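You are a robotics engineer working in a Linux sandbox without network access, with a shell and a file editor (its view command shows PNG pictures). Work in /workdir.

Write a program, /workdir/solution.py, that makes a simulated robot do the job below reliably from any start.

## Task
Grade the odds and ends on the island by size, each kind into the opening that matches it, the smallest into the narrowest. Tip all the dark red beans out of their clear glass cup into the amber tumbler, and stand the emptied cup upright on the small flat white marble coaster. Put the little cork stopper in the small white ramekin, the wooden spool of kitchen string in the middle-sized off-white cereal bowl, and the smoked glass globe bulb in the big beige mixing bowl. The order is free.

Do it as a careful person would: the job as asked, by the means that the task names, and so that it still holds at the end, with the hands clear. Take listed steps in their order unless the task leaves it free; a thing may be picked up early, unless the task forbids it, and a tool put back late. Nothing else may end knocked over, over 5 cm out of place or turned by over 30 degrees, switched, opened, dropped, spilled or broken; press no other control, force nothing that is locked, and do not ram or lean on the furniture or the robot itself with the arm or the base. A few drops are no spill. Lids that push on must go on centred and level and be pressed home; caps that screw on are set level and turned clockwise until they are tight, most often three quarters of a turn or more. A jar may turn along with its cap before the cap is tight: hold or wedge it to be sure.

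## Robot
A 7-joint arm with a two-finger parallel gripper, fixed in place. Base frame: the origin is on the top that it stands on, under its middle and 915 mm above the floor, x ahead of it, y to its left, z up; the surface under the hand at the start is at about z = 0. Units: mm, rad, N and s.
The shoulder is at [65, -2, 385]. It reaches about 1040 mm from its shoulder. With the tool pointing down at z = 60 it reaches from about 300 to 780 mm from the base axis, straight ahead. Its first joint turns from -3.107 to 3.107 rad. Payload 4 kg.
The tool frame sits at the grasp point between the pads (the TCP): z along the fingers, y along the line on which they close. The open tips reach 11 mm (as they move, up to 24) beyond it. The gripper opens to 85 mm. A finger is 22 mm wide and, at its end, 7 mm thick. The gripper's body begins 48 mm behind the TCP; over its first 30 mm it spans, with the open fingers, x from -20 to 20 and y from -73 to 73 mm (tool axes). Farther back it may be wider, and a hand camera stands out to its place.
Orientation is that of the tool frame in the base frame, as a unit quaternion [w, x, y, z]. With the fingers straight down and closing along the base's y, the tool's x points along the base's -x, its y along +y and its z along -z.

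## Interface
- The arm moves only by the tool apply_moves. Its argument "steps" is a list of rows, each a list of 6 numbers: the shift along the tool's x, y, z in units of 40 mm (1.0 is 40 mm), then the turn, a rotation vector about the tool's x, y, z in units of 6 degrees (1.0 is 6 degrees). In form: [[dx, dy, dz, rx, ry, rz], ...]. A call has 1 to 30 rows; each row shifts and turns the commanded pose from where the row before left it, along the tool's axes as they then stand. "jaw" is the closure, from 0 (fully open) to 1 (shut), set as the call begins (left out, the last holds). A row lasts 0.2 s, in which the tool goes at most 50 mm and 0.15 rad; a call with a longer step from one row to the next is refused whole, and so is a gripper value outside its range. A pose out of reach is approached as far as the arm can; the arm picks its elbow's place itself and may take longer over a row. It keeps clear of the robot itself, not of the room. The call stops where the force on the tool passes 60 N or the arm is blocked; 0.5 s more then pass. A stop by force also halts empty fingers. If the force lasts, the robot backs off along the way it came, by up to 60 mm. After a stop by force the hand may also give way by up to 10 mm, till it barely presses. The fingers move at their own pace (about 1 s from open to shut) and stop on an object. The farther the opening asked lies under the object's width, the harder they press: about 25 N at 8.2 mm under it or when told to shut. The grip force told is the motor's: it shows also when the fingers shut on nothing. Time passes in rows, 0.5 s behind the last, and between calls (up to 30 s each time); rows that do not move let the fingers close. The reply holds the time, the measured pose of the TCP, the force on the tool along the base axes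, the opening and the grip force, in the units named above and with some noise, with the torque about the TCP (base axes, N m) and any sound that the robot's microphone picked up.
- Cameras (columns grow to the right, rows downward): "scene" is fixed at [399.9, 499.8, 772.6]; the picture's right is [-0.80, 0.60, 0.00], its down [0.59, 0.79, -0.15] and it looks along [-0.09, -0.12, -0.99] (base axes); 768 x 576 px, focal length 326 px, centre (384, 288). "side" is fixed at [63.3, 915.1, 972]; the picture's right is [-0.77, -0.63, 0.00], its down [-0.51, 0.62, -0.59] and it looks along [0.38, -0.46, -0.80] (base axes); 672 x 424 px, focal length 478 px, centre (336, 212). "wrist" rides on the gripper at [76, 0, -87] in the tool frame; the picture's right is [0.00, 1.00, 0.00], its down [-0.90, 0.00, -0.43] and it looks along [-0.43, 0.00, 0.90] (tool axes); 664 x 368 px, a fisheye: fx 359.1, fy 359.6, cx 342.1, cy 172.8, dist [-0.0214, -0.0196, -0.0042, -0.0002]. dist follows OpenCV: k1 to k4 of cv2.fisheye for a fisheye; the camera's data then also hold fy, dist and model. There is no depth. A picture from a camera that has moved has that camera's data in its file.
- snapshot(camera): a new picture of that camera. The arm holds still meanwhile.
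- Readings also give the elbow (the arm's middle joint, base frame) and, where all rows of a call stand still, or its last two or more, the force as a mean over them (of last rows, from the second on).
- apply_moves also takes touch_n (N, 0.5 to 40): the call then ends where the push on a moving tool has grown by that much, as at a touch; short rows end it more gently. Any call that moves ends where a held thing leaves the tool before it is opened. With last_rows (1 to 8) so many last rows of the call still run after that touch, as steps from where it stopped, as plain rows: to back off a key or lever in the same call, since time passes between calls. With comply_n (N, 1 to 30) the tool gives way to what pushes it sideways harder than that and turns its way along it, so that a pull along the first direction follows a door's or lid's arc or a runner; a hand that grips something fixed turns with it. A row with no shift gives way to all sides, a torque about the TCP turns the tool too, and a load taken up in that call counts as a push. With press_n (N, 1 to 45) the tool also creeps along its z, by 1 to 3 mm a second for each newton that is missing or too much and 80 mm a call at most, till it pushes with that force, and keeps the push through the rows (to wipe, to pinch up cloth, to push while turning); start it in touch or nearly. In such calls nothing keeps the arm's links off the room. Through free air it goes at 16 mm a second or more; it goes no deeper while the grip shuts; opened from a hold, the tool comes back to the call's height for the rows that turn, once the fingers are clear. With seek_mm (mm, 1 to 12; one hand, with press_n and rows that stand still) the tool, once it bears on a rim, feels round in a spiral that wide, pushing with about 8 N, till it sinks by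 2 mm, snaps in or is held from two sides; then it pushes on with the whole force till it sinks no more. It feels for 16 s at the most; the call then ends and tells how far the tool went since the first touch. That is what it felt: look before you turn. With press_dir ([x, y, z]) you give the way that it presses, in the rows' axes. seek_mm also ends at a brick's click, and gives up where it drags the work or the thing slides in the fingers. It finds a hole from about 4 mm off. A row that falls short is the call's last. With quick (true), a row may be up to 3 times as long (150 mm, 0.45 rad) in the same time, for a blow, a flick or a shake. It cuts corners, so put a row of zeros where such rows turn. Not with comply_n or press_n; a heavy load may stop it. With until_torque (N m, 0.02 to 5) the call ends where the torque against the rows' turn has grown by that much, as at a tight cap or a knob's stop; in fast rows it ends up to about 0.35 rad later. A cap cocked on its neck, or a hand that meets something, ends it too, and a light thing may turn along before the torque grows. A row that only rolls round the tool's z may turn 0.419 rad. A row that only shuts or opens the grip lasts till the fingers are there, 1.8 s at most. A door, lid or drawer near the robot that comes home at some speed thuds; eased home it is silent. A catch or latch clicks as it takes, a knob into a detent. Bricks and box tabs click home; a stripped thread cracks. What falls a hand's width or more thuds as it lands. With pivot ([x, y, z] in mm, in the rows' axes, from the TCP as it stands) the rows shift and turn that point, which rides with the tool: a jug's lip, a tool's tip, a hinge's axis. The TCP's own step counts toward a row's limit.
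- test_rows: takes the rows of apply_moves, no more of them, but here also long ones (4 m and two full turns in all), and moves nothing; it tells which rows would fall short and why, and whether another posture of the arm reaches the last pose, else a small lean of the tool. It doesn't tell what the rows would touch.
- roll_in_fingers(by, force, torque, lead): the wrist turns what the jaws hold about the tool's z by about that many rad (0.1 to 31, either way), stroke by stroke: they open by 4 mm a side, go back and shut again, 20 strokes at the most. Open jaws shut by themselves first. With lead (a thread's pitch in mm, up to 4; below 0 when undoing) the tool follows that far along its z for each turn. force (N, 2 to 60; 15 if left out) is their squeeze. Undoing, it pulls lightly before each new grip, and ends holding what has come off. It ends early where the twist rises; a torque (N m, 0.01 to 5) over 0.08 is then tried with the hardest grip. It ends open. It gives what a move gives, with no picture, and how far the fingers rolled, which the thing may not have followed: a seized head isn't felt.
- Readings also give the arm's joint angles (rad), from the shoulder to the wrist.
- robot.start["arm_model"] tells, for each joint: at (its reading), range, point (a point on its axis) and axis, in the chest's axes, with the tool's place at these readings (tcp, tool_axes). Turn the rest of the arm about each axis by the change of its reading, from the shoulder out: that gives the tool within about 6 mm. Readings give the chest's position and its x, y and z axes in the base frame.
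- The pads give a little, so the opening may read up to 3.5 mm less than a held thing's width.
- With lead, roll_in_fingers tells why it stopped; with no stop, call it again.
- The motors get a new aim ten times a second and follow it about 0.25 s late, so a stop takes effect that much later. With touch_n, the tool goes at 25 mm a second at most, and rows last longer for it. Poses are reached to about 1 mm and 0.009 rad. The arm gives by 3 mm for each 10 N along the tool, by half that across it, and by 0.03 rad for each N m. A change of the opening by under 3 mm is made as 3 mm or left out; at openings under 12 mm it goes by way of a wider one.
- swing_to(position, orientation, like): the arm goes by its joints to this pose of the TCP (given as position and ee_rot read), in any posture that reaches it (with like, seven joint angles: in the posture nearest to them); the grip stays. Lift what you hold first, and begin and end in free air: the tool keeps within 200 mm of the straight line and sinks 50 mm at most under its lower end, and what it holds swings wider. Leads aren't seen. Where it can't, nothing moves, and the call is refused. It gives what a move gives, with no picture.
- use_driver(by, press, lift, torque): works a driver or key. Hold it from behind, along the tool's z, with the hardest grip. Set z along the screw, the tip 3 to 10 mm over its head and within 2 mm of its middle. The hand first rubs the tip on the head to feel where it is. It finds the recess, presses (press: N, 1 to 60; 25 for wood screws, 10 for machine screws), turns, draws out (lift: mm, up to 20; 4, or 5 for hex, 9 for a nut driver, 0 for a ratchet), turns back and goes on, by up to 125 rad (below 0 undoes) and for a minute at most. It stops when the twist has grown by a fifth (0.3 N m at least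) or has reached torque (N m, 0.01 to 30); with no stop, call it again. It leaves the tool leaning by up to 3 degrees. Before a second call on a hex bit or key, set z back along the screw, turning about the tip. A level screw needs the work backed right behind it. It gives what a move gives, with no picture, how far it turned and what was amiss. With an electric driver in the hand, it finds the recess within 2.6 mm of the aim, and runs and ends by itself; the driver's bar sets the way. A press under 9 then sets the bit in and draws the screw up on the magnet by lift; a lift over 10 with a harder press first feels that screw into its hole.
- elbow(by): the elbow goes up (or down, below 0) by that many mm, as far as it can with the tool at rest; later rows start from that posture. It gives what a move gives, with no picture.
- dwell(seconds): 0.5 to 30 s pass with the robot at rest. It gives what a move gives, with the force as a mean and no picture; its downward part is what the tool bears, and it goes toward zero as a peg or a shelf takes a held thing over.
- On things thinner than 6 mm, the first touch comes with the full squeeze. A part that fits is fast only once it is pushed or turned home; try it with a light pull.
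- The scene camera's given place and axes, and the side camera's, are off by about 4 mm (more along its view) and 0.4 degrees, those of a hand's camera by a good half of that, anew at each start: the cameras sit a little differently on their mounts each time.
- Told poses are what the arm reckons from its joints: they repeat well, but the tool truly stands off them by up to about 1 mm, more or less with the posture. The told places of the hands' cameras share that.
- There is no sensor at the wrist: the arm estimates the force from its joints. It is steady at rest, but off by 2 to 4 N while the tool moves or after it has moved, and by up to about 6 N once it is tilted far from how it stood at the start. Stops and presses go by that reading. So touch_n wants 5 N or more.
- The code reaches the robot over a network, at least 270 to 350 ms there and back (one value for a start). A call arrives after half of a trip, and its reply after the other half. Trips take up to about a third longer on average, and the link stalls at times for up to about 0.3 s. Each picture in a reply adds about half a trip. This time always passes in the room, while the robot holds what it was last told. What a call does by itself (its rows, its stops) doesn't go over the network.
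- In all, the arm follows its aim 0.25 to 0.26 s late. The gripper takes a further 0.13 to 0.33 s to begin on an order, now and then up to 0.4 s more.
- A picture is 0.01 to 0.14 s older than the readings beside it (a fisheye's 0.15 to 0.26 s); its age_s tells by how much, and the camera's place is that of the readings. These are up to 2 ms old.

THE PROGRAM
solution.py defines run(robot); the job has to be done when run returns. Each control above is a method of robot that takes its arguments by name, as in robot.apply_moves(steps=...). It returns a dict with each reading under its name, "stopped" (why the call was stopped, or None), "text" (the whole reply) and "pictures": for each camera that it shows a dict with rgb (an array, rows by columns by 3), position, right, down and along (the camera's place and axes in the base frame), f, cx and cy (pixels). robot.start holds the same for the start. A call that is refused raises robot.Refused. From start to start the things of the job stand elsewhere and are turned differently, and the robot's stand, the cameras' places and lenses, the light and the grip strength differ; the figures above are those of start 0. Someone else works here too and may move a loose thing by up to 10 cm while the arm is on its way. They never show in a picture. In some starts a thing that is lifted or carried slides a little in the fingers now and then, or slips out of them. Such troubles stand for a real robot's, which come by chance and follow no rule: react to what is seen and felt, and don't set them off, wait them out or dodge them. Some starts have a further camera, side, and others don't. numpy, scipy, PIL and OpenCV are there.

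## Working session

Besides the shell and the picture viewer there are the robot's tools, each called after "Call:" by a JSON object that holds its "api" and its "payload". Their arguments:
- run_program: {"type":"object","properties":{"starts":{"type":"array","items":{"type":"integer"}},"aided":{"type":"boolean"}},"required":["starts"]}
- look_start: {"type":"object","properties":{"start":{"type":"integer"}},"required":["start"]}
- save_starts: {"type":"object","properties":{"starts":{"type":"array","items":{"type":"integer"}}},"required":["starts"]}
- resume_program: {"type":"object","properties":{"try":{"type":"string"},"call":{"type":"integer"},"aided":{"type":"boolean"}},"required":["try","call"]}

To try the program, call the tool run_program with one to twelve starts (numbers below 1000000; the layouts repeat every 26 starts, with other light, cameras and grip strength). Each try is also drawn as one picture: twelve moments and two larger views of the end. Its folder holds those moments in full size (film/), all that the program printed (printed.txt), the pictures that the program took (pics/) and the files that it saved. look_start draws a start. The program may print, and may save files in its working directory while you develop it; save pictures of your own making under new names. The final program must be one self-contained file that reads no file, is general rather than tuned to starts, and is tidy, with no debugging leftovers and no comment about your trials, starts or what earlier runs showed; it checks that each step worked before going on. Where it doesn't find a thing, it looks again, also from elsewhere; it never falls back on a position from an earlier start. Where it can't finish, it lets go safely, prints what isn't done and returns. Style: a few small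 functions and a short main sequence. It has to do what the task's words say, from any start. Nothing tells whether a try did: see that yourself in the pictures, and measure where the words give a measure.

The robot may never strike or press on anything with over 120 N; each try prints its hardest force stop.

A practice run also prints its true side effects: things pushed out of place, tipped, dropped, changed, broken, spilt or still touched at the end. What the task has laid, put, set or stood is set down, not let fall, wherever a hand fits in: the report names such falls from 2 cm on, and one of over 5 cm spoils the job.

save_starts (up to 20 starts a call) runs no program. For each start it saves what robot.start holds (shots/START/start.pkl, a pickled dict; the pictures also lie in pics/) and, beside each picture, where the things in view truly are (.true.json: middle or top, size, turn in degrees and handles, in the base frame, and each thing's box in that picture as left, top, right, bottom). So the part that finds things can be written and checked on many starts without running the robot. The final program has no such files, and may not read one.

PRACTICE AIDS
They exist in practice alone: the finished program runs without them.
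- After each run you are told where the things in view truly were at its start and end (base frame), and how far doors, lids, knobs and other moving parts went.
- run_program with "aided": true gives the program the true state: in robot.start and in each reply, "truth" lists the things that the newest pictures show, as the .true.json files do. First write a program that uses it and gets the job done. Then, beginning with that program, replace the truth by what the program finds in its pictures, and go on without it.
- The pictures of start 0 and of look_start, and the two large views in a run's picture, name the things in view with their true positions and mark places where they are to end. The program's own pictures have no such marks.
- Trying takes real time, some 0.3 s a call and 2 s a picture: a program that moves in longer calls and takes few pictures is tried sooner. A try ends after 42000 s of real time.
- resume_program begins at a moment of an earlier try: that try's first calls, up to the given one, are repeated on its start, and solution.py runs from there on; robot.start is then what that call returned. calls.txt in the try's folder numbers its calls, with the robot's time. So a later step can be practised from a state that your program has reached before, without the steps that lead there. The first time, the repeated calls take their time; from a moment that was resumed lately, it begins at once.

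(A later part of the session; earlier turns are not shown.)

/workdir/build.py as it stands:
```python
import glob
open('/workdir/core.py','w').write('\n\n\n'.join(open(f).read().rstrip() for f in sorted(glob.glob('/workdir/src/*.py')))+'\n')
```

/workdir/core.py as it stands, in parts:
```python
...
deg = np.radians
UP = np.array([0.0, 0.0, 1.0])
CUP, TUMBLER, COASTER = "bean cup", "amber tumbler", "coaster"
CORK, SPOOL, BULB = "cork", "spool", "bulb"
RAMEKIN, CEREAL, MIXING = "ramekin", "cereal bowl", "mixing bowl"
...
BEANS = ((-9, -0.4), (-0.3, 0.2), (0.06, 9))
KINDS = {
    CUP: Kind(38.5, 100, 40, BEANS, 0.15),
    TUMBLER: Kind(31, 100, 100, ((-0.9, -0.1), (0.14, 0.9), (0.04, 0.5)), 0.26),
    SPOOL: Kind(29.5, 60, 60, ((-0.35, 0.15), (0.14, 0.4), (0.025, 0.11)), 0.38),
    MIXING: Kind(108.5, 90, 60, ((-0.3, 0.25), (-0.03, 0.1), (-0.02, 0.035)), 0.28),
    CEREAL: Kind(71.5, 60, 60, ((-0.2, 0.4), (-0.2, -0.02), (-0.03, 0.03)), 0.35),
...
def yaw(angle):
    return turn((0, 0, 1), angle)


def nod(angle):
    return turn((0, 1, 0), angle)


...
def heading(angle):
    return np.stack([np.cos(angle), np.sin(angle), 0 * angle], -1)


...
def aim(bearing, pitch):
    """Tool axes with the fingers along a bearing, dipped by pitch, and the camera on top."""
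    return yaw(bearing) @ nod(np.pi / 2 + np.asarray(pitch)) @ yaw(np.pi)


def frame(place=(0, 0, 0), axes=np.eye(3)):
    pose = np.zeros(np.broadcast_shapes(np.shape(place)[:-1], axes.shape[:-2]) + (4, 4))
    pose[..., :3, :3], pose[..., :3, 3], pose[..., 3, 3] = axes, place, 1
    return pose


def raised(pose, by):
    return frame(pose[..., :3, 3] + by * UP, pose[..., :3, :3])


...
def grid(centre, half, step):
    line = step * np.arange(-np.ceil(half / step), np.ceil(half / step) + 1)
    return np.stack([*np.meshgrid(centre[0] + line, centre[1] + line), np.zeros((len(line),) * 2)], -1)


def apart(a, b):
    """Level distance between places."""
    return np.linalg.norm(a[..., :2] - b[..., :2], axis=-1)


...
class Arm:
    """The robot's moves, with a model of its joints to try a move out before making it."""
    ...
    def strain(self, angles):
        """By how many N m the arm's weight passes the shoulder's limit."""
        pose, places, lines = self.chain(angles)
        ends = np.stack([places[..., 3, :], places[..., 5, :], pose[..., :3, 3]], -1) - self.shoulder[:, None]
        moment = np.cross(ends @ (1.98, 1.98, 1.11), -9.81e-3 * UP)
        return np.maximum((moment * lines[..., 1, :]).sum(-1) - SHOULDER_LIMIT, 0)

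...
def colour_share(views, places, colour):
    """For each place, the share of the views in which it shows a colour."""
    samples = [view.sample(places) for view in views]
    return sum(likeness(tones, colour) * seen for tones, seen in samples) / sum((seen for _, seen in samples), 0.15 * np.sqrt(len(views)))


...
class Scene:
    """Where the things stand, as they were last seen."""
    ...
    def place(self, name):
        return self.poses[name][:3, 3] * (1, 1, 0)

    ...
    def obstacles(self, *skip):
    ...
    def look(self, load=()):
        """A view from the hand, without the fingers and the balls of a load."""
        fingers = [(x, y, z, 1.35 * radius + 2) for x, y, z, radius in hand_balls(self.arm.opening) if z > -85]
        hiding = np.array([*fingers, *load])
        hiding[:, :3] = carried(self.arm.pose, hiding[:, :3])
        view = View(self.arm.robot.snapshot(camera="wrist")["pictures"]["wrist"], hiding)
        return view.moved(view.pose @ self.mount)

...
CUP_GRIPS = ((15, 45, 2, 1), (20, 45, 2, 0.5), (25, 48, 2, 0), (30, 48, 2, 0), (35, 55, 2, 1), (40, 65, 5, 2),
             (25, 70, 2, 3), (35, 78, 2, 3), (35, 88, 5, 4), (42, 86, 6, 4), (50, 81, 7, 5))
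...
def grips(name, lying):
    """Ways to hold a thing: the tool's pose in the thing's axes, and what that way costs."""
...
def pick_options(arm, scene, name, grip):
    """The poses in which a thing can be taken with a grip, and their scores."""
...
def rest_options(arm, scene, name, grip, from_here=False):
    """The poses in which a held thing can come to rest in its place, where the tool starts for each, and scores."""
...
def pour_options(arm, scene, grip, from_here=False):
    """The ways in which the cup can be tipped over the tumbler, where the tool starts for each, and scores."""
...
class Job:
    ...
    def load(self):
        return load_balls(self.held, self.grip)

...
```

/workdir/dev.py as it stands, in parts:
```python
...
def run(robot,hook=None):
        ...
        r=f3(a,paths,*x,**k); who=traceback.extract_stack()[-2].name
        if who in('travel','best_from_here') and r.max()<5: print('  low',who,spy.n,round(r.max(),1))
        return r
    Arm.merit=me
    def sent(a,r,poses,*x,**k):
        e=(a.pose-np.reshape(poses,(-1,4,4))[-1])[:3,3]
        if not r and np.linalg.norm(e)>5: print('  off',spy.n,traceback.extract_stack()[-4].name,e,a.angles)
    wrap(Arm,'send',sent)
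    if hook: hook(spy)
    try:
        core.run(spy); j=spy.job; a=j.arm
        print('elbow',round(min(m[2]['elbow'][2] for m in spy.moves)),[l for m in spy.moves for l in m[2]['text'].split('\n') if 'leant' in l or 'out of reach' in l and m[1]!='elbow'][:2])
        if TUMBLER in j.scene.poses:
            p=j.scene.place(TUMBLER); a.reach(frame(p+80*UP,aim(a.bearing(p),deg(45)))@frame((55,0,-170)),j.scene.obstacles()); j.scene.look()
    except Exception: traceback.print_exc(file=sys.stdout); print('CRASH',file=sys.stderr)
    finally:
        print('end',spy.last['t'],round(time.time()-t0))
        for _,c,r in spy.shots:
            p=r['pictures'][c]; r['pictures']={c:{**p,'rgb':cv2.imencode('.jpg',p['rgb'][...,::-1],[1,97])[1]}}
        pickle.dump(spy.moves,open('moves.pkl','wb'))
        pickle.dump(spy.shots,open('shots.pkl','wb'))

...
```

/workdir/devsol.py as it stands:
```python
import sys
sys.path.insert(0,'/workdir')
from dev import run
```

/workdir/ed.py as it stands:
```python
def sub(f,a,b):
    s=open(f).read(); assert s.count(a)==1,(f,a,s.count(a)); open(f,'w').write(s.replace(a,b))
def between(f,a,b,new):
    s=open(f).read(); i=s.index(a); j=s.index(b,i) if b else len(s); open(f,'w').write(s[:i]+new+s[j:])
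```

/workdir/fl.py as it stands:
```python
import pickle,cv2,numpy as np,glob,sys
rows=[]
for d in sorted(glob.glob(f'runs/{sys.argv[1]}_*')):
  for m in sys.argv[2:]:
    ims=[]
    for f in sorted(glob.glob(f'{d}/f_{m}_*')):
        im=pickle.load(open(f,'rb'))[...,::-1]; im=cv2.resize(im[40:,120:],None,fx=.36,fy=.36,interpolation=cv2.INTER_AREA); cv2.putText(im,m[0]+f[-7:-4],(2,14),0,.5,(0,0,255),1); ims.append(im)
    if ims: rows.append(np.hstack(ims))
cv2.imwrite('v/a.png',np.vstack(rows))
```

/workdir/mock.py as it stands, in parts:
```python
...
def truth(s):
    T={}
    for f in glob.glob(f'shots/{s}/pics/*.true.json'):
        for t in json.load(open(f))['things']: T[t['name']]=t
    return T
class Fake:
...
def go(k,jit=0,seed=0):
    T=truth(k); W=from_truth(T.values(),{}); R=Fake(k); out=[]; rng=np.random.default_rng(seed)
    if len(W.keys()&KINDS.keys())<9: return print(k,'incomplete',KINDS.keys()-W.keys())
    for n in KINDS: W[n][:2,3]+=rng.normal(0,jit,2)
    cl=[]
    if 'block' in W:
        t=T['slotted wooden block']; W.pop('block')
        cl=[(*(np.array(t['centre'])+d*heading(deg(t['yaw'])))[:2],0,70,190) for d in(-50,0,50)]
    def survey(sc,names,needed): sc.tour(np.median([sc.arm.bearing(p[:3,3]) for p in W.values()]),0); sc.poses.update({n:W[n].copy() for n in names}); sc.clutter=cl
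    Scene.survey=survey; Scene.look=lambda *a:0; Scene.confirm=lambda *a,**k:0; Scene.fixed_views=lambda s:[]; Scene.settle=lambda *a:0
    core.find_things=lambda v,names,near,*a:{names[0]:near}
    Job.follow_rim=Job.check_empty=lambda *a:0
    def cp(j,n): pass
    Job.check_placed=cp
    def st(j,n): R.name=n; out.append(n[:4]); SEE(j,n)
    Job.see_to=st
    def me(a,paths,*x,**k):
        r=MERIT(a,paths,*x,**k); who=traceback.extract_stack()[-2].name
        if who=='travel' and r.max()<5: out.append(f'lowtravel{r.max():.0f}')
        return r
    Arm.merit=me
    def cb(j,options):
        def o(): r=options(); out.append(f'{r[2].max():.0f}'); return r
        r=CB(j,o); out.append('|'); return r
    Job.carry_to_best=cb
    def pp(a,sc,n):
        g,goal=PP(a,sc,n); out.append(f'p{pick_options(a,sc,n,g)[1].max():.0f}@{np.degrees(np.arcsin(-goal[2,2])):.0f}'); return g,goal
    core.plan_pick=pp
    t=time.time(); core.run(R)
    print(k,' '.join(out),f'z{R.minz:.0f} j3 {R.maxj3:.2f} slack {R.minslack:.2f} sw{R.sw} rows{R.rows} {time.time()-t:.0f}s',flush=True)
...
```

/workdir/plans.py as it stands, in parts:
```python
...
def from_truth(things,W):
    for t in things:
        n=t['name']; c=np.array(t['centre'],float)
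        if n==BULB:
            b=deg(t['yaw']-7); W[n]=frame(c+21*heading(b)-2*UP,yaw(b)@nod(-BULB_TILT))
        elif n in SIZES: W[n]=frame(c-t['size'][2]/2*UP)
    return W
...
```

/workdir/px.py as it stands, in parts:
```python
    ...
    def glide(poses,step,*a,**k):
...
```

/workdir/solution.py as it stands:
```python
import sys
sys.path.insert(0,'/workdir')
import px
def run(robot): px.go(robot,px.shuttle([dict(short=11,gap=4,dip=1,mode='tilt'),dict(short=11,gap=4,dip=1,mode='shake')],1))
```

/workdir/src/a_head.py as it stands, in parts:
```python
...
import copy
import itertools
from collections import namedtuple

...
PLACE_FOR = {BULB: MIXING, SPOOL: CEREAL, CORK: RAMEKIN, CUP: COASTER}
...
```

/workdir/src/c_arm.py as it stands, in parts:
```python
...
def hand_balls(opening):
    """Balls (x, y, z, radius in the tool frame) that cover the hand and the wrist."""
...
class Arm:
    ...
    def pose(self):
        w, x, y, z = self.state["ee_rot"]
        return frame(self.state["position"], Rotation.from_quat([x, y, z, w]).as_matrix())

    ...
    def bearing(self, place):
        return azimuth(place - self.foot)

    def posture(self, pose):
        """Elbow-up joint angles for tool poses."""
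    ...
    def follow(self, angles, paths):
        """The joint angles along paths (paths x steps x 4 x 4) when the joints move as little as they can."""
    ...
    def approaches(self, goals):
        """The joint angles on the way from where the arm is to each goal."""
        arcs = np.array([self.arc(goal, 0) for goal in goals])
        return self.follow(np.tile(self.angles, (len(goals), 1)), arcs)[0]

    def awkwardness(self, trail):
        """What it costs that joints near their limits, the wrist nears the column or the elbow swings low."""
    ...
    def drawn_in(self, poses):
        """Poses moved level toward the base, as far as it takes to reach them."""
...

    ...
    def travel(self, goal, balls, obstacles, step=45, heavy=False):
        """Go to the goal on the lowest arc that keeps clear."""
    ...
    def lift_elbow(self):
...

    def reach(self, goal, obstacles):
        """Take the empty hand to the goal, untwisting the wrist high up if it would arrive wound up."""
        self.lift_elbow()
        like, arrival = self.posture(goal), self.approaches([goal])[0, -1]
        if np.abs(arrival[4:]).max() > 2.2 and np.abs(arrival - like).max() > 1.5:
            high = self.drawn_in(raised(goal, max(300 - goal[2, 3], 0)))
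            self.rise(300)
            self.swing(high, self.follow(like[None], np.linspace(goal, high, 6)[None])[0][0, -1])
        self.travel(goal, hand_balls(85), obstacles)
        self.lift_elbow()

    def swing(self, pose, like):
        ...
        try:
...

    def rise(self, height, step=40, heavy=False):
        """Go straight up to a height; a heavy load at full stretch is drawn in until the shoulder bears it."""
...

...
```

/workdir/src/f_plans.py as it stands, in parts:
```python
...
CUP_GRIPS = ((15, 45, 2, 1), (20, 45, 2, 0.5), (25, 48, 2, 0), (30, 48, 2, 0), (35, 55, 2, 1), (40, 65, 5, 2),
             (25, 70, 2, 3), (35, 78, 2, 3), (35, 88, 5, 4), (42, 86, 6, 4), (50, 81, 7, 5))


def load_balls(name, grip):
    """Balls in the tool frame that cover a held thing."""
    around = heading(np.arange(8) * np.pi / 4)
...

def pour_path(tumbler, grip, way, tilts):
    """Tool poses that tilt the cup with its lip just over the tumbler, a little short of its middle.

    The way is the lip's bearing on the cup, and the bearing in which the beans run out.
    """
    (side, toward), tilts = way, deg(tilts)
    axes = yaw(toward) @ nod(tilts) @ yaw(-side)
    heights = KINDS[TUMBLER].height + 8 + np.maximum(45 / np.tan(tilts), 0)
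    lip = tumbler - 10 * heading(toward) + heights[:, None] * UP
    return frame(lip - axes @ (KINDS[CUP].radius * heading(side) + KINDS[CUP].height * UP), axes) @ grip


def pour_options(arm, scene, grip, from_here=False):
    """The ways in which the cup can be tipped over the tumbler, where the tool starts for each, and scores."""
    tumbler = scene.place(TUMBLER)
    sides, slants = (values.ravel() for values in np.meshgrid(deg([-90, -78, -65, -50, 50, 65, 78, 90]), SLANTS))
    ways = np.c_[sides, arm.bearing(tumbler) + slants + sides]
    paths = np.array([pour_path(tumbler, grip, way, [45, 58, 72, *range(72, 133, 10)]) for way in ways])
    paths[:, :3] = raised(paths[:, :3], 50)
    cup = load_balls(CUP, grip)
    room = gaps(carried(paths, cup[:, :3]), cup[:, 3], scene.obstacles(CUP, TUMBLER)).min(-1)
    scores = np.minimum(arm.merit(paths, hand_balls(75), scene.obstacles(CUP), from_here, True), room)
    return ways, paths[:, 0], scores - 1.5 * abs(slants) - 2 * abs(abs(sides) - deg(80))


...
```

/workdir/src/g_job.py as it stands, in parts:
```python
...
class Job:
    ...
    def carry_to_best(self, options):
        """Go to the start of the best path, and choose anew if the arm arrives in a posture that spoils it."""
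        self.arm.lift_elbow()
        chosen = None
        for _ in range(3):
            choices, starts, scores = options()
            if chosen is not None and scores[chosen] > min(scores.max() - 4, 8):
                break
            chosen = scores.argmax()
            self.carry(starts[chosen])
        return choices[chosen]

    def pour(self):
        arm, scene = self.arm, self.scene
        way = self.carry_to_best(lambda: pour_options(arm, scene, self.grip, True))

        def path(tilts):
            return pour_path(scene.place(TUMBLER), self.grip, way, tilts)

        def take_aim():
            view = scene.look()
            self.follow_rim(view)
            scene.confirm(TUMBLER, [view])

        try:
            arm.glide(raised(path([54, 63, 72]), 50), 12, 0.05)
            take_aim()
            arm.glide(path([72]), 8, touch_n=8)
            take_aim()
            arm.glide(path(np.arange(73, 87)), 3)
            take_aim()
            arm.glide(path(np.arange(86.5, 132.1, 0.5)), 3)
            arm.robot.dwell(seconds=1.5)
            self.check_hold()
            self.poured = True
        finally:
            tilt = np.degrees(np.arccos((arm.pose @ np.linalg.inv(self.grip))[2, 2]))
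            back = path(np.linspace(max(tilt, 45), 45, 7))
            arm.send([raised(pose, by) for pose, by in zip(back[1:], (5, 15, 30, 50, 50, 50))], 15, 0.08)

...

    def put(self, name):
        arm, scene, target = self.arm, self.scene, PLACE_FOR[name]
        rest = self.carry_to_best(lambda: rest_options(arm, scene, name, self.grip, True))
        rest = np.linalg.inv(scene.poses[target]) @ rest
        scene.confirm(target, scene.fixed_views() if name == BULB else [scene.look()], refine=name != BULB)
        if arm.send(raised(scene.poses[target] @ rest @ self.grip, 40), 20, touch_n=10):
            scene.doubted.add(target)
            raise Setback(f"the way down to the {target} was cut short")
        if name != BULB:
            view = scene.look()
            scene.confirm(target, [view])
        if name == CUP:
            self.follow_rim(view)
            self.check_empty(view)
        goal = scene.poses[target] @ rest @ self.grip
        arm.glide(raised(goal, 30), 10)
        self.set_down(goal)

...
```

Call:
{"api": "run_program", "payload": {"starts": [91,121], "aided": true}}

```text
start 91: the program ran to its end; ended at 472 s after 159 calls; force stops 0; side effects: none; picture: runs/026_start91/film.png
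truly, at the start (base frame, mm): bean cup middle [522.0, 633.0, 50.0], turned -137.0 degrees; amber tumbler middle [733.0, 228.0, 50.0], turned -49.0 degrees; marble coaster middle [603.0, 500.0, 4.0], turned -86.0 degrees; cork stopper middle [618.0, 244.0, 17.0], turned -126.0 degrees; ramekin middle [612.0, 100.0, 20.0], turned 125.0 degrees; kitchen string spool middle [501.0, 422.0, 30.0], turned 93.0 degrees; cereal bowl middle [492.0, 24.0, 30.0], turned 41.0 degrees; smoked globe bulb middle [340.0, 594.0, 44.0], turned -37.0 degrees; mixing bowl middle [354.0, 164.0, 45.0], turned 40.0 degrees; slotted wooden block middle [123.0, 316.0, 85.0], turned -47.0 degrees
truly, at the end (base frame, mm): bean cup middle [521.0, 633.0, 50.0], turned -136.0 degrees; amber tumbler middle [734.0, 228.0, 50.0], turned -49.0 degrees; marble coaster middle [603.0, 500.0, 4.0], turned -86.0 degrees; cork stopper middle [618.0, 244.0, 17.0], turned -126.0 degrees; ramekin middle [612.0, 100.0, 20.0], turned 125.0 degrees; kitchen string spool middle [501.0, 422.0, 30.0], turned 93.0 degrees; cereal bowl middle [492.0, 24.0, 30.0], turned 41.0 degrees; smoked globe bulb middle [340.0, 594.0, 44.0], turned -37.0 degrees; mixing bowl middle [354.0, 164.0, 45.0], turned 40.0 degrees

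start 121: the program ran to its end; ended at 85 s after 36 calls; force stops 0; side effects: bean cup tipped; bean cup is still touched; picture: runs/026_start121/film.png
truly, at the start (base frame, mm): bean cup middle [783.0, 577.0, 50.0], turned -178.0 degrees; amber tumbler middle [863.0, 368.0, 50.0], turned -63.0 degrees; marble coaster middle [710.0, 423.0, 4.0], turned -126.0 degrees; cork stopper middle [584.0, 341.0, 17.0], turned 41.0 degrees; ramekin middle [706.0, 240.0, 20.0], turned 67.0 degrees; kitchen string spool middle [568.0, 488.0, 30.0], turned 14.0 degrees; cereal bowl middle [518.0, 82.0, 30.0], turned 3.0 degrees; smoked globe bulb middle [286.0, 614.0, 44.0], turned -29.0 degrees; mixing bowl middle [346.0, 271.0, 45.0], turned -39.0 degrees; slotted wooden block middle [111.0, 308.0, 85.0], turned -39.0 degrees
truly, at the end (base frame, mm): bean cup middle [865.0, 439.0, 180.0], turned 138.0 degrees; amber tumbler middle [863.0, 368.0, 50.0], turned -63.0 degrees; marble coaster middle [710.0, 423.0, 4.0], turned -126.0 degrees; cork stopper middle [584.0, 341.0, 17.0], turned 41.0 degrees; ramekin middle [706.0, 240.0, 20.0], turned 67.0 degrees; kitchen string spool middle [568.0, 488.0, 30.0], turned 14.0 degrees; cereal bowl middle [518.0, 82.0, 30.0], turned 3.0 degrees; smoked globe bulb middle [286.0, 614.0, 44.0], turned -29.0 degrees; mixing bowl middle [346.0, 271.0, 45.0], turned -39.0 degrees
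CRASH
```

```bash
cd /workdir; for s in 91 121; do grep -v -E '^ (ok|jaws|touch|rim)|picked|poured|MOVED amber' runs/026_start$s/log.txt | cut -c1-220 | tail -12; done; python fl.py 026 tilt shake
```

```text
survey 26 {'bean': 1, 'ambe': 0, 'coas': 1, 'cork': 1, 'rame': 1, 'spoo': 1, 'cere': 1, 'bulb': 4, 'mixi': 1} 249 [0.4 0.4 6.5]
X err [0.3 1.4 2.4] 132 side -65 [0.3, -0.7, -1.1]
X fwd [11, 4, 1, 'tilt'] 0 0 []
X err [-0.3  0.   0.8] 132 side -78 [0.2, 0.3, 0.4]
X err [-2.8 -1.4 -0.2] 131 side 50 [-0.1, -3.2, -1.8]
X fwd [11, 4, 1, 'shake'] 0 0 []
elbow 337 []
end 471.3 1249
    self.arm.travel(goal, self.balls(), self.scene.obstacles(), 35, heavy=self.held == CUP)
    ~~~~~~~~~~~~~~~^^^^^^^^^^^^^^^^^^^^^^^^^^^^^^^^^^^^^^^^^^^^^^^^^^^^^^^^^^^^^^^^^^^^^^^^
  File "/workdir/core.py", line 344, in travel
    self.glide(kept[1:] + ([way[-3], goal] if way[-3, 2, 3] > goal[2, 3] + 5 else [goal]), step)
    ~~~~~~~~~~^^^^^^^^^^^^^^^^^^^^^^^^^^^^^^^^^^^^^^^^^^^^^^^^^^^^^^^^^^^^^^^^^^^^^^^^^^^^^^^^^^
  File "/workdir/px.py", line 65, in glide
    if len(poses)!=92 or not V.get('mode'): return gl(poses,step,*a,**k)
                                                   ~~^^^^^^^^^^^^^^^^^^^
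  File "/workdir/core.py", line 330, in glide
    raise Setback(f"a move was cut short ({stopped})")
core.Setback: a move was cut short (the arm fell short)
end 84.5 215
```

View /workdir/v/a.png

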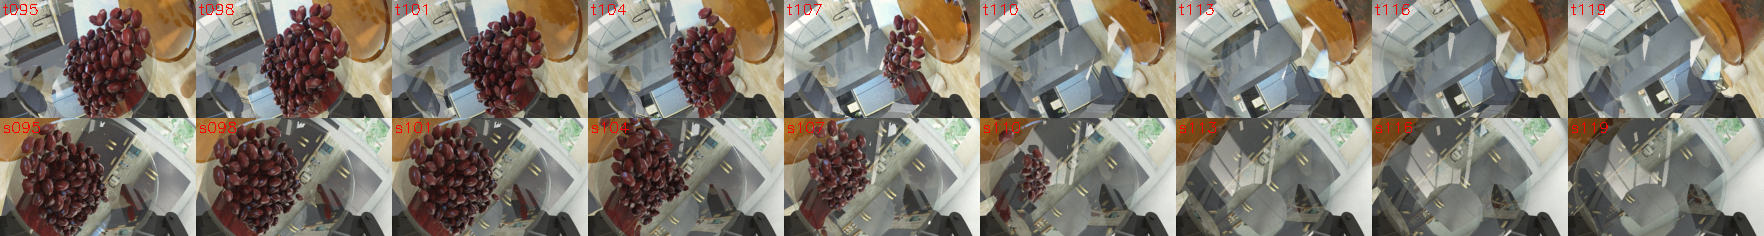

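```bash
cd /workdir && cat mv.py; head -12 runs/026_start121/log.txt | cut -c1-200; python - <<'E'
import pickle,numpy as np
from core import *
np.set_printoptions(precision=2,suppress=True,linewidth=200)
class R: start=pickle.load(open('shots/17/start.pkl','rb'))
a=Arm(R); core_lim=30
import core; core.SHOULDER_LIMIT=0
for d in('026','025'):
  for n,k,r in pickle.load(open(f'runs/{d}_start121/moves.pkl','rb')):
    if n>=32: print(n,k,r['position'],r['force'],r['joint angles'],round(float(a.strain(np.array(r['joint angles']))),1),[l for l in r['text'].split('\n') if ':' not in l or 'short' in l])
E
```

```text
import pickle,sys,numpy as np
np.set_printoptions(precision=2,suppress=True,linewidth=200)
b,s=sys.argv[1].split('_')
for n,k,r in pickle.load(open(f'runs/{b}_start{s}/moves.pkl','rb')):
    if int(sys.argv[2])<=n<=int(sys.argv[3]):
        x=[l for l in r['text'].split('\n') if not l.startswith(('t:','position','ee_rot','force','torque','opening','grip_force','joint','elbow','chest','hardest','stops so'))]
        print(n,k[:5],r['t'],r['position'],r['opening'],np.array(r['joint angles']),round(r['elbow'][2]),np.round(r['force']),' '.join(x)[:130])
survey 26 {'bean': 4, 'ambe': 3, 'coas': 2, 'cork': 2, 'rame': 1, 'spoo': 2, 'cere': 1, 'bulb': 2, 'mixi': 1} 213 [3.3 2.1 3.6]
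 jaws 32 0 74.8
picked 34 bean cup 74.8 pitch 30 [ 0.8  1.2  0.2  1.1  0.5 -0.2 -0.6]
  off 35 glide [2.6 2.3 5.8] [ 0.2  1.2 -0.4  1.   1.2  0.2  0.1]
Traceback (most recent call last):
  File "/workdir/dev.py", line 80, in run
    core.run(spy); j=spy.job; a=j.arm
    ~~~~~~~~^^^^^
  File "/workdir/px.py", line 22, in g
    def g(spy): f(spy); spy.job.scene.poses.pop(TUMBLER,0)
                ~^^^^^
  File "/workdir/px.py", line 83, in f
32 apply_moves [781.6, 576.2, 48.3] [2.1, -4.3, 0.3] [0.771, 1.515, 0.297, 0.796, 0.363, -0.23, -0.653] 30.8 []
33 apply_moves [765.5, 563.5, 58.2] [1.4, -3.1, -2.2] [0.815, 1.456, 0.363, 0.948, 0.323, -0.319, -0.668] 30.0 []
34 apply_moves [765.7, 562.4, 178.0] [0.0, -4.5, -2.7] [0.764, 1.21, 0.218, 1.066, 0.473, -0.204, -0.649] 29.7 []
35 apply_moves [901.4, 303.7, 195.9] [0.1, -3.0, -0.6] [0.157, 1.203, -0.428, 0.976, 1.23, 0.185, 0.08] 29.7 []
36 apply_moves [861.3, 438.3, 165.8] [2.2, -3.1, -5.6] [0.892, 1.377, 0.771, 0.909, -0.358, 0.077, -1.414] 29.6 []
32 apply_moves [780.1, 575.3, 47.8] [0.5, -3.3, 0.0] [0.714, 1.503, 0.129, 0.801, 0.195, -0.211, -0.314] 30.9 []
33 apply_moves [780.6, 574.8, 47.3] [3.6, -4.5, 1.6] [0.716, 1.504, 0.131, 0.799, 0.192, -0.209, -0.316] 30.9 []
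34 apply_moves [762.4, 561.1, 57.9] [2.0, -3.8, -3.1] [0.735, 1.433, 0.155, 0.962, 0.159, -0.298, -0.305] 30.1 []
35 apply_moves [762.5, 560.7, 176.4] [-0.1, -0.7, -1.8] [0.709, 1.201, 0.086, 1.077, 0.22, -0.185, -0.288] 29.7 []
36 apply_moves [842.5, 441.0, 188.8] [0.7, -3.3, -3.3] [0.759, 1.309, 0.668, 0.595, -0.45, 0.649, -1.269] 30.8 []
37 apply_moves [843.9, 438.3, 192.3] [1.4, -3.0, -3.7] [0.499, 1.199, 0.141, 0.813, -0.719, 0.401, -0.88] 30.5 []
39 apply_moves [841.3, 441.3, 142.4] [2.0, -2.7, -3.8] [0.483, 1.271, 0.08, 0.813, -0.735, 0.323, -0.817] 30.7 []
41 apply_moves [843.7, 434.2, 144.2] [0.4, -2.4, -2.8] [0.26, 1.319, -0.337, 0.86, -0.822, 0.251, -0.52] 30.3 []
43 apply_moves [844.5, 429.0, 147.8] [0.0, -3.6, -3.4] [0.173, 1.363, -0.48, 0.853, -0.848, 0.283, -0.424] 30.0 []
44 apply_moves [845.1, 427.4, 149.0] [-0.3, -1.5, -3.6] [0.138, 1.386, -0.548, 0.857, -0.86, 0.281, -0.382] 29.8 []
46 apply_moves [840.4, 443.6, 191.1] [0.9, -4.1, -3.4] [0.761, 1.307, 0.66, 0.586, -0.428, 0.663, -1.286] 30.8 []
```

```bash
cd /workdir && python - <<'E'
from ed import *
between('src/f_plans.py','def pour_path','def pour_options','''def pour_path(tumbler, grip, way, tilts, jiggle=0.0):
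    """Tool poses that tilt the cup with its lip in the tumbler's mouth, jiggling it along its axis.

    The way is the lip's bearing on the cup, and the bearing in which the beans run out.
    """
    side, toward = way
    heights = KINDS[TUMBLER].height + np.interp(tilts, *zip(*LIP_HEIGHTS))
    lips = frame(tumbler - LIP_SHORT * heading(toward) + np.outer(heights, UP), yaw(toward) @ nod(deg(tilts)))
    depths = KINDS[CUP].height + jiggle * (-1) ** np.arange(len(tilts))
    return lips @ frame((-KINDS[CUP].radius, 0, 0) - np.outer(depths, UP), yaw(-side)) @ grip


''')
sub('src/f_plans.py','''(50, 81, 7, 5))
''','''(50, 81, 7, 5))
# While pouring: how far the cup's lip is short of the tumbler's middle, and for some tilts how high over its rim.
LIP_SHORT = 12
LIP_HEIGHTS = ((45, 50), (72, 20), (90, 4), (113, -3))
''')
sub('src/g_job.py','''        def path(tilts):
            return pour_path(scene.place(TUMBLER), self.grip, way, tilts)''','''        def path(tilts, jiggle=0.0):
            return pour_path(scene.place(TUMBLER), self.grip, way, tilts, jiggle)''')
sub('src/g_job.py','''            arm.glide(path(np.arange(86.5, 132.1, 0.5)), 3)
''','''            arm.glide(path(np.r_[86.5:95:0.25, 95:114:0.1], jiggle=2.5), 8)
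            arm.glide(path(np.arange(114, 133)), 3)
''')
between('dev.py',"            p=j.scene.place(TUMBLER); a.reach","    except Exception",'''            p=j.scene.place(TUMBLER); above=frame(p+80*UP,aim(a.bearing(p),deg(np.interp(apart(p,a.foot),(450,950),(75,40))))); vs=[]
            for aside in(-150,150,0):
                with contextlib.suppress(Setback): a.reach(above@frame((55,aside,-190)),j.scene.obstacles()); vs.append(j.scene.look())
            places=grid(p,260,1.5); share=colour_share(vs,places+4*UP,BEANS)*(apart(places,p)>45)
            k,lab,st,cen=cv2.connectedComponentsWithStats(np.uint8(share>.45))
            print('STRAYS',[(*(yaw(-W[0][1])@(places[lab==i].mean(0)-p))[:2].round().astype(int).tolist(),int(st[i,4]*2.25)) for i in range(1,k) if st[i,4]>8],'side',round(np.degrees(W[0][0])),*W[1:])
''')
sub('dev.py',"    if hook: hook(spy)\n","""    W=[(0,0)]; f4=core.pour_path
    def ppath(t,g,way,*a,**k): W[0]=way; return f4(t,g,way,*a,**k)
    core.pour_path=ppath; dw=spy.dwell
    def dwell(**k):
        r=dw(**k); j=spy.job
        if j.held==CUP and CUP in spy.T: W.append((yaw(-W[0][1])@(spy.T[CUP]['centre']-(j.arm.pose@np.linalg.inv(j.grip)@frame(50*UP))[:3,3]-(spy.T[TUMBLER]['centre']-j.scene.place(TUMBLER)-50*UP))).round())
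        return r
    spy.dwell=dwell
    if hook: hook(spy)
""")
E
python build.py && python mock.py "[0,12,15,17,24]" && cat e21.py | head -30; python - <<'E'
import json,glob
for t in json.load(open(glob.glob('/workdir/shots/15/pics/*scene*.true.json')[0]))['things']: print(t['name'],t['centre'])
E
```

```text
0 bulb p14@75 12 12 | spoo p22@90 5 5 | cork p20@80 8 8 | bean p21@35 12 12 | 7 7 | z355 j3 0.94 slack 0.42 sw1 rows774 6s
12 bulb p17@78 13 13 | spoo p19@90 5 5 | cork p18@80 8 8 | bean p10@20 4 5 | 15 15 | z267 j3 0.90 slack 0.23 sw1 rows833 5s
15 bulb p16@71 14 14 | spoo p22@90 5 5 | cork p17@80 8 8 | bean p18@30 15 15 | -20 -20 | z410 j3 0.78 slack 0.11 sw1 rows803 6s
17 bulb p18@78 12 12 | spoo p22@80 5 5 | cork p21@80 8 8 | bean p19@30 10 10 | 21 22 | z351 j3 0.88 slack 0.39 sw1 rows792 5s
24 bulb p14@75 14 14 | spoo p22@90 5 5 | cork p18@80 8 8 | bean p1@35 -2 -2 | 22 22 | z372 j3 0.97 slack 0.37 sw1 rows809 5s
from mock import *
k=int(sys.argv[1]); W=from_truth(truth(k).values(),{}); R=Fake(k); arm=Arm(R); sc=Scene(arm); sc.poses={n:W[n] for n in KINDS if n not in(BULB,SPOOL,CORK)}
for p in (15,25,35,40,45,50,55):
    for h in (45,55,65,75,85):
        for back in (0,8):
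            g=backed(frame((-2,0,h),aim(0,deg(p))),back)
            hb=hand_balls(75); own=gaps(carried(g,hb[hb[:,2]<-45,:3]),hb[hb[:,2]<-45,3],[(0,0,35,39,100)])
            print(f'{p},{h},{back} own{own:.0f}: {pick_options(arm,sc,CUP,g)[1].max():.0f} {pour_options(arm,sc,g)[2].max():.0f} {rest_options(arm,sc,CUP,g)[2].max():.0f}',end=' | ')
    print()
bean cup [704.0, 455.0, 50.0]
amber tumbler [624.0, 324.0, 50.0]
marble coaster [748.0, 257.0, 4.0]
cork stopper [579.0, 422.0, 17.0]
ramekin [489.0, 173.0, 20.0]
kitchen string spool [366.0, 474.0, 30.0]
cereal bowl [462.0, -8.0, 30.0]
smoked globe bulb [276.0, 619.0, 44.0]
mixing bowl [323.0, 275.0, 45.0]
slotted wooden block [90.0, 319.0, 85.0]
```

```bash
cd /workdir && grep -n "LIP_SHORT\|jiggle" core.py | head; cat > e22.py <<'E'
from mock import *
for k in eval(sys.argv[1]):
    W=from_truth(truth(k).values(),{}); R=Fake(k); arm=Arm(R); sc=Scene(arm); sc.poses={n:W[n] for n in KINDS if n not in(BULB,SPOOL,CORK)}; sc.filled={MIXING,CEREAL,RAMEKIN}
    print(k,{n:sc.place(n)[:2].round().tolist() for n in(CUP,TUMBLER,COASTER)})
    for c,(g,cost) in zip(CUP_GRIPS,grips(CUP,False)):
        print(c,f'{pick_options(arm,sc,CUP,g)[1].max():.0f} {pour_options(arm,sc,g)[2].max():.0f}',rest_options(arm,sc,CUP,g)[2].round().astype(int).clip(-99))
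E
python e22.py "[15,24]"
```

```text
807:LIP_SHORT = 12
872:def pour_path(tumbler, grip, way, tilts, jiggle=0.0):
879:    lips = frame(tumbler - LIP_SHORT * heading(toward) + np.outer(heights, UP), yaw(toward) @ nod(deg(tilts)))
880:    depths = KINDS[CUP].height + jiggle * (-1) ** np.arange(len(tilts))
992:        def path(tilts, jiggle=0.0):
993:            return pour_path(scene.place(TUMBLER), self.grip, way, tilts, jiggle)
1007:            arm.glide(path(np.r_[86.5:95:0.25, 95:114:0.1], jiggle=2.5), 8)
15 {'bean cup': [704.0, 455.0], 'amber tumbler': [624.0, 324.0], 'coaster': [748.0, 257.0]}
(15, 45, 2, 1) 12 15 [-99 -99 -99 -95 -99 -99 -64 -64 -39  -3  13  13  13  14  14  13 -70 -99 -99]
(20, 45, 2, 0.5) 15 15 [-99 -99 -58 -90 -90 -89 -58 -48 -38  -4  14  15  17  17  16  16   7 -99 -99]
(25, 48, 2, 0) 17 15 [-99 -99 -45 -63 -71 -62 -48 -33 -33  -5  14  15  18  20  19  19  15 -99 -99]
(30, 48, 2, 0) 18 15 [-99 -99 -28 -51 -53 -50 -31 -17 -17  -2  14  15  17  20  20  20  19 -99 -99]
(35, 55, 2, 1) 19 14 [-99 -99  -8 -42 -45 -44 -15   8   7  10  14  15  17  20  20  20  20 -99 -99]
(40, 65, 5, 2) 20 12 [-99 -99   2 -16 -18 -18  -1  14  14  14  14  15  17  20  20  20  20 -99 -99]
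(25, 70, 2, 3) 18 4 [-99 -99 -11 -46 -56 -52 -17   5   3   9  14  15  18  20  20  20  18 -99 -99]
(35, 78, 2, 3) 20 -1 [-99 -99   4 -13 -15 -15   3  14  15  15  15  16  18  20  20  20  20 -99 -99]
(35, 88, 5, 4) 20 -9 [-99 -99   7  -2  -2  -2   6  14  17  16  16  17  19  21  20  20  20 -99 -99]
(42, 86, 6, 4) 20 -6 [-99 -99  12  10  10  11  13  16  18  17  17  18  19  21  20  20  20 -99 -99]
(50, 81, 7, 5) 20 0 [-99 -40  14  13  13  14  15  17  19  18  18  18  19  21  20  20  20 -37 -99]
24 {'bean cup': [731.0, 603.0], 'amber tumbler': [638.0, 532.0], 'coaster': [854.0, 365.0]}
(15, 45, 2, 1) -71 15 [-99 -99 -99 -99 -99   9  14  14  13  16  15  15  14   9 -99 -99 -99 -99 -99]
(20, 45, 2, 0.5) -70 15 [-99 -99 -99 -99 -99  13  17  17  18  18  18  17  17  13 -99 -99 -99 -99 -99]
(25, 48, 2, 0) -54 14 [-99 -99 -99 -99 -99  17  20  20  21  21  21  20  20  17 -99 -99 -99 -99 -99]
(30, 48, 2, 0) -44 14 [-99 -99 -99 -99 -99  18  21  21  22  22  22  21  21  18 -99 -99 -99 -99 -99]
(35, 55, 2, 1) -33 12 [-99 -99 -99 -99 -99  17  20  21  22  22  22  21  20  17 -99 -99 -99 -99 -99]
(40, 65, 5, 2) -11 10 [-99 -99 -99 -99 -99  16  20  21  22  22  22  21  20  16 -99 -99 -99 -99 -99]
(25, 70, 2, 3) -33 5 [-99 -99 -99 -99 -99  19  21  21  22  22  22  21  21  19 -99 -99 -99 -99 -99]
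(35, 78, 2, 3) 1 -2 [-99 -99 -99 -99 -99  18  20  21  22  22  22  21  20  18 -99 -99 -99 -99 -99]
(35, 88, 5, 4) 5 -10 [-99 -99 -99 -99 -99  18  21  21  22  22  22  21  21  18 -99 -99 -99 -99 -99]
(42, 86, 6, 4) 7 -10 [-99 -99 -99 -99 -99  16  20  21  22  22  22  21  20  16 -99 -99 -99 -99 -99]
(50, 81, 7, 5) 8 -6 [-99 -99 -99 -99 -99   7  18  19  21  21  21  19  18   7 -99 -99 -99 -99 -99]
```

```bash
cd /workdir && cat > e23.py <<'E'
from mock import *
np.set_printoptions(precision=2,suppress=True,linewidth=200)
RO=core.rest_options
def ro(arm,scene,name,grip,from_here=False):
    r=RO(arm,scene,name,grip,from_here)
    if from_here and name==CUP:
        print(arm.angles,r[2].round().astype(int).clip(-99)); L=arm.approaches(r[1]); print(arm.awkwardness(L).round()); print(L[13,::5],arm.limits[:,1]); print(arm.posture(r[1][13]))
    return r
core.rest_options=ro
go(int(sys.argv[1]))
E
python e23.py 15
```

```text
[ 0.79  0.82  0.17  1.98  2.23  0.58 -1.95] [-99 -99 -28 -51 -53 -50 -34 -21 -20 -25 -67 -99 -99 -99 -99 -99 -99 -99 -99]
[  4.  38.   0.   0.   0.   0.   0.   0.   1.   4.  41.  74.  98. 102.  96.  90.  86.  84.  80.]
[[ 0.79  0.82  0.17  1.98  2.23  0.58 -1.95]
 [ 0.54  0.79  0.01  1.98  2.56  0.53 -2.11]
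 [ 0.2   0.82 -0.25  1.92  2.94  0.45 -2.24]
 [-0.13  0.95 -0.56  1.8   3.26  0.31 -2.31]
 [-0.39  1.18 -0.89  1.62  3.49  0.05 -2.27]
 [-0.5   1.41 -1.14  1.44  3.58 -0.22 -2.16]] [3.05 2.2  3.05 2.53 3.05 2.04 3.05]
[ 0.04  1.08  0.    1.44  1.47 -0.83 -0.74]
[ 0.29  0.99 -0.25  1.77  2.66  0.75 -2.71] [-99 -99 -29 -51 -54 -50 -34 -21 -20 -28 -80 -99 -99 -99 -99 -99 -99 -99 -99]
[  4.  38.   1.   1.   1.   1.   1.   1.   1.   7.  53. 101. 154. 184. 190. 194. 196. 198. 202.]
[[ 0.29  0.99 -0.25  1.77  2.66  0.75 -2.71]
 [ 0.16  1.   -0.32  1.79  2.93  0.7  -2.75]
 [-0.01  1.03 -0.43  1.77  3.26  0.59 -2.78]
 [-0.2   1.1  -0.6   1.69  3.61  0.41 -2.81]
 [-0.42  1.27 -0.94  1.57  3.99  0.08 -2.8 ]
 [-0.53  1.51 -1.31  1.44  4.12 -0.31 -2.58]] [3.05 2.2  3.05 2.53 3.05 2.04 3.05]
[ 0.04  1.08  0.    1.44  1.47 -0.83 -0.74]
15 bulb p16@71 14 14 | spoo p22@90 5 5 | cork p17@80 8 8 | bean p18@30 15 15 | -20 -20 | z410 j3 0.78 slack 0.11 sw1 rows803 6s
```

```bash
cd /workdir && python - <<'E'
from ed import *
sub('src/c_arm.py','''            high = self.drawn_in(raised(goal, max(300 - goal[2, 3], 0)))
            self.rise(300)
            self.swing(high, self.follow(like[None], np.linspace(goal, high, 6)[None])[0][0, -1])
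        self.travel(goal, hand_balls(85), obstacles)
        self.lift_elbow()
''','''            self.untwist(goal)
        self.travel(goal, hand_balls(85), obstacles)
        self.lift_elbow()

    def untwist(self, goal):
        """Swing to high over the goal, into the posture that suits it."""
        high = self.drawn_in(raised(goal, max(300 - goal[2, 3], 0)))
        self.rise(300)
        self.swing(high, self.follow(self.posture(goal)[None], np.linspace(goal, high, 6)[None])[0][0, -1])
''')
sub('src/g_job.py','''    def put(self, name):
        arm, scene, target = self.arm, self.scene, PLACE_FOR[name]
        rest = self.carry_to_best(lambda: rest_options(arm, scene, name, self.grip, True))
        rest = np.linalg.inv(scene.poses[target]) @ rest
''','''    def carry_over_place(self, name):
        """Bring the held thing over its place; the pose in which it is to rest, in the axes of that place."""
        options = functools.partial(rest_options, self.arm, self.scene, name, self.grip)
        _, starts, scores = options()
        if options(from_here=True)[2].max() < min(scores.max() - 6, 6):
            self.arm.untwist(starts[scores.argmax()])
        return np.linalg.inv(self.scene.poses[PLACE_FOR[name]]) @ self.carry_to_best(options)

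    def put(self, name):
        arm, scene, target = self.arm, self.scene, PLACE_FOR[name]
        rest = self.carry_over_place(name)
''')
sub('src/g_job.py','choices, starts, scores = options()','choices, starts, scores = options(from_here=True)')
sub('src/g_job.py','lambda: pour_options(arm, scene, self.grip, True)','functools.partial(pour_options, arm, scene, self.grip)')
sub('src/g_job.py','np.arange(114, 133)','np.arange(114, 126)')
sub('src/f_plans.py','[45, 58, 72, *range(72, 133, 10)]','[45, 58, 72, 72, 82, 92, 103, 114, 125]')
sub('src/a_head.py','import itertools\n','import functools\nimport itertools\n')
sub('mock.py',"def o(): r=options();","def o(**k): r=options(**k);")
sub('mock.py',"    for n in KINDS: W[n][:2,3]+=rng.normal(0,jit,2)\n","""    rng=np.random.default_rng(seed*100+k)
    for n in rng.permutation(list(KINDS))[:jit]:
        for _ in range(30):
            p=W[n][:3,3]+rng.uniform(40,100)*heading(rng.uniform(0,6.28))
            if all(apart(p,W[o][:3,3])>KINDS[n].radius+(KINDS[o].radius if o in KINDS else 110)+15+50*(BULB in(n,o)) for o in W if o!=n): W[n][:3,3]=p; out.append('*'+n[:4]); break
""")
E
python build.py && python e22.py "[24]" | cut -c1-30; (python mock.py "range(0,13)" > m1.txt 2>&1 &) ; python mock.py "range(13,26)" > m2.txt 2>&1; sleep 10; cat m1.txt m2.txt | sed 's/bulb.*bean//' | cut -c1-250
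```

```text
24 {'bean cup': [731.0, 603.0]
(15, 45, 2, 1) -71 15 [-99 -99
(20, 45, 2, 0.5) -70 15 [-99 -
(25, 48, 2, 0) -54 14 [-99 -99
(30, 48, 2, 0) -44 14 [-99 -99
(35, 55, 2, 1) -33 12 [-99 -99
(40, 65, 5, 2) -11 10 [-99 -99
(25, 70, 2, 3) -33 5 [-99 -99 
(35, 78, 2, 3) 1 -2 [-99 -99 -
(35, 88, 5, 4) 5 -10 [-99 -99 
(42, 86, 6, 4) 7 -7 [-99 -99 -
(50, 81, 7, 5) 8 -2 [-99 -99 -
0  p21@35 12 12 | 7 7 | z355 j3 0.94 slack 0.42 sw1 rows761 5s
1  p19@30 15 15 | 17 20 | z378 j3 0.90 slack 0.38 sw1 rows794 6s
2  p21@30 15 15 | 15 15 | z387 j3 1.07 slack 0.34 sw1 rows772 5s
3  p19@30 15 15 | 21 21 | z409 j3 0.86 slack 0.22 sw1 rows842 6s
4  p21@30 14 14 | 22 22 | z363 j3 1.00 slack 0.43 sw1 rows812 5s
5  p16@20 12 12 | 17 17 | z372 j3 0.82 slack 0.28 sw1 rows800 5s
6  p21@30 14 14 | 20 20 | z365 j3 1.01 slack 0.40 sw1 rows812 6s
7  p21@30 13 14 | 18 18 | z400 j3 0.95 slack 0.29 sw1 rows806 6s
8  p21@30 10 11 | 21 22 | z407 j3 0.77 slack 0.15 sw1 rows801 6s
9  p21@30 15 15 | 16 16 | z352 j3 0.94 slack 0.39 sw1 rows784 5s
10  p21@30 14 14 | 22 22 | z377 j3 0.85 slack 0.40 sw1 rows767 6s
11  p20@30 14 15 | 21 21 | z412 j3 0.86 slack 0.20 sw1 rows792 6s
12  p10@20 5 6 | 15 15 | z277 j3 0.90 slack 0.23 sw1 rows820 6s
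13  p21@30 14 13 | 20 20 | z449 j3 1.22 slack 0.34 sw1 rows777 6s
14  p13@15 6 6 | 14 16 | z360 j3 0.90 slack 0.15 sw1 rows829 6s
15  p18@30 15 15 | 20 20 | z418 j3 0.78 slack 0.41 sw2 rows789 6s
16  p20@30 15 15 | 21 21 | z375 j3 1.25 slack 0.25 sw1 rows785 6s
17  p19@30 11 11 | 21 22 | z378 j3 0.88 slack 0.39 sw1 rows779 6s
18  p21@30 13 13 | 22 22 | z371 j3 0.94 slack 0.36 sw1 rows788 6s
19  p14@30 14 15 | 17 17 | z359 j3 1.28 slack 0.19 sw1 rows790 6s
20  p22@40 11 11 | 6 6 | z387 j3 0.84 slack 0.39 sw1 rows797 6s
21  p8@30 14 14 | 22 22 | z332 j3 0.94 slack 0.41 sw1 rows807 5s
22  p14@20 11 11 | 15 15 | z342 j3 1.08 slack 0.43 sw1 rows805 5s
23  p12@25 13 13 | 19 19 | z353 j3 0.93 slack 0.32 sw1 rows806 6s
24  p1@35 -1 -1 | 22 22 | z405 j3 0.97 slack 0.37 sw1 rows796 5s
25  p21@30 15 15 | 22 22 | z386 j3 0.70 slack 0.34 sw1 rows777 6s
```

```bash
cd /workdir && python - <<'E'
from ed import *
sub('src/f_plans.py','''    heights = KINDS[TUMBLER].height + np.interp(tilts, *zip(*LIP_HEIGHTS))
''','''    room_for_fingers = max(grip[2, 3] - 60, 0) / 3
    heights = KINDS[TUMBLER].height + np.interp(tilts, *zip(*LIP_HEIGHTS)) + room_for_fingers
''')
sub('src/f_plans.py','deg([-90, -78, -65, -50, 50, 65, 78, 90])','LIP_SIDES')
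sub('src/f_plans.py','''# While pouring: how far the cup's lip is short of the tumbler's middle, and for some tilts how high over its rim.
''','''# The lip over which the beans run: its bearings on the cup to choose from, how far it stays short of
# the tumbler's middle, and for some tilts its height over the tumbler's rim.
LIP_SIDES = deg([-90, -78, -65, -52, -42, 42, 52, 65, 78, 90])
''')
E
python build.py && python e22.py "[24]" | cut -c1-24; (python mock.py "range(0,26)" 2 1 > m1.txt 2>&1 &) ; python mock.py "range(0,26)" 2 2 > m2.txt 2>&1; sleep 15; cat m1.txt m2.txt | grep -E -- '-[0-9]|:' | cut -c1-200
```

```text
24 {'bean cup': [731.0, 
(15, 45, 2, 1) -71 15 [-
(20, 45, 2, 0.5) -70 15 
(25, 48, 2, 0) -54 14 [-
(30, 48, 2, 0) -44 14 [-
(35, 55, 2, 1) -33 12 [-
(40, 65, 5, 2) -11 11 [-
(25, 70, 2, 3) -33 9 [-9
(35, 78, 2, 3) 1 6 [-99 
(35, 88, 5, 4) 5 6 [-99 
(42, 86, 6, 4) 7 7 [-99 
(50, 81, 7, 5) 8 4 [-99 
18 *cere *mixi bulb p17@78 12 12 | spoo p14@70 -1 1 | cork p16@80 8 8 | bean p21@30 13 13 | 22 22 | z372 j3 0.92 slack 0.42 sw1 rows787 6s
20 *cere *cork bulb p15@75 14 14 | spoo p22@70 -0 -0 | cork p21@80 8 8 | bean p22@40 12 12 | 6 6 | z417 j3 0.84 slack 0.38 sw1 rows804 6s
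/workdir/mock.py:70: RuntimeWarning: invalid value encountered in arcsin
  g,goal=PP(a,sc,n); out.append(f'p{pick_options(a,sc,n,g)[1].max():.0f}@{np.degrees(np.arcsin(-goal[2,2])):.0f}'); return g,goal
1 *mixi *cere bulb p18@78 13 13 | spoo p22@70 -0 0 | cork p20@80 8 8 | bean p19@30 15 15 | 17 17 | z384 j3 0.90 slack 0.41 sw1 rows798 6s
bean cup: there is no room to handle the bean cup
bean cup: there is no room to handle the bean cup
bean cup: there is no room to handle the bean cup
bean cup: there is no room to handle the bean cup
bean cup: there is no room to handle the bean cup
bean cup: there is no room to handle the bean cup
bean cup: there is no room to handle the bean cup
bean cup: there is no room to handle the bean cup
bean cup: there is no room to handle the bean cup
bean cup: there is no room to handle the bean cup
not done: the beans are not all in the amber tumbler
not done: the bean cup is not in its place (coaster)
```

```bash
cd /workdir && grep -A1 "not in its place" m2.txt | cut -c1-200; cp devsol.py solution.py
```

```text
not done: the bean cup is not in its place (coaster)
21 *bean *spoo bulb p17@78 12 12 | spoo p22@90 5 5 | cork p7@80 8 8 | bean bean z475 j3 0.94 slack 0.41 sw10 rows1148 11s
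```

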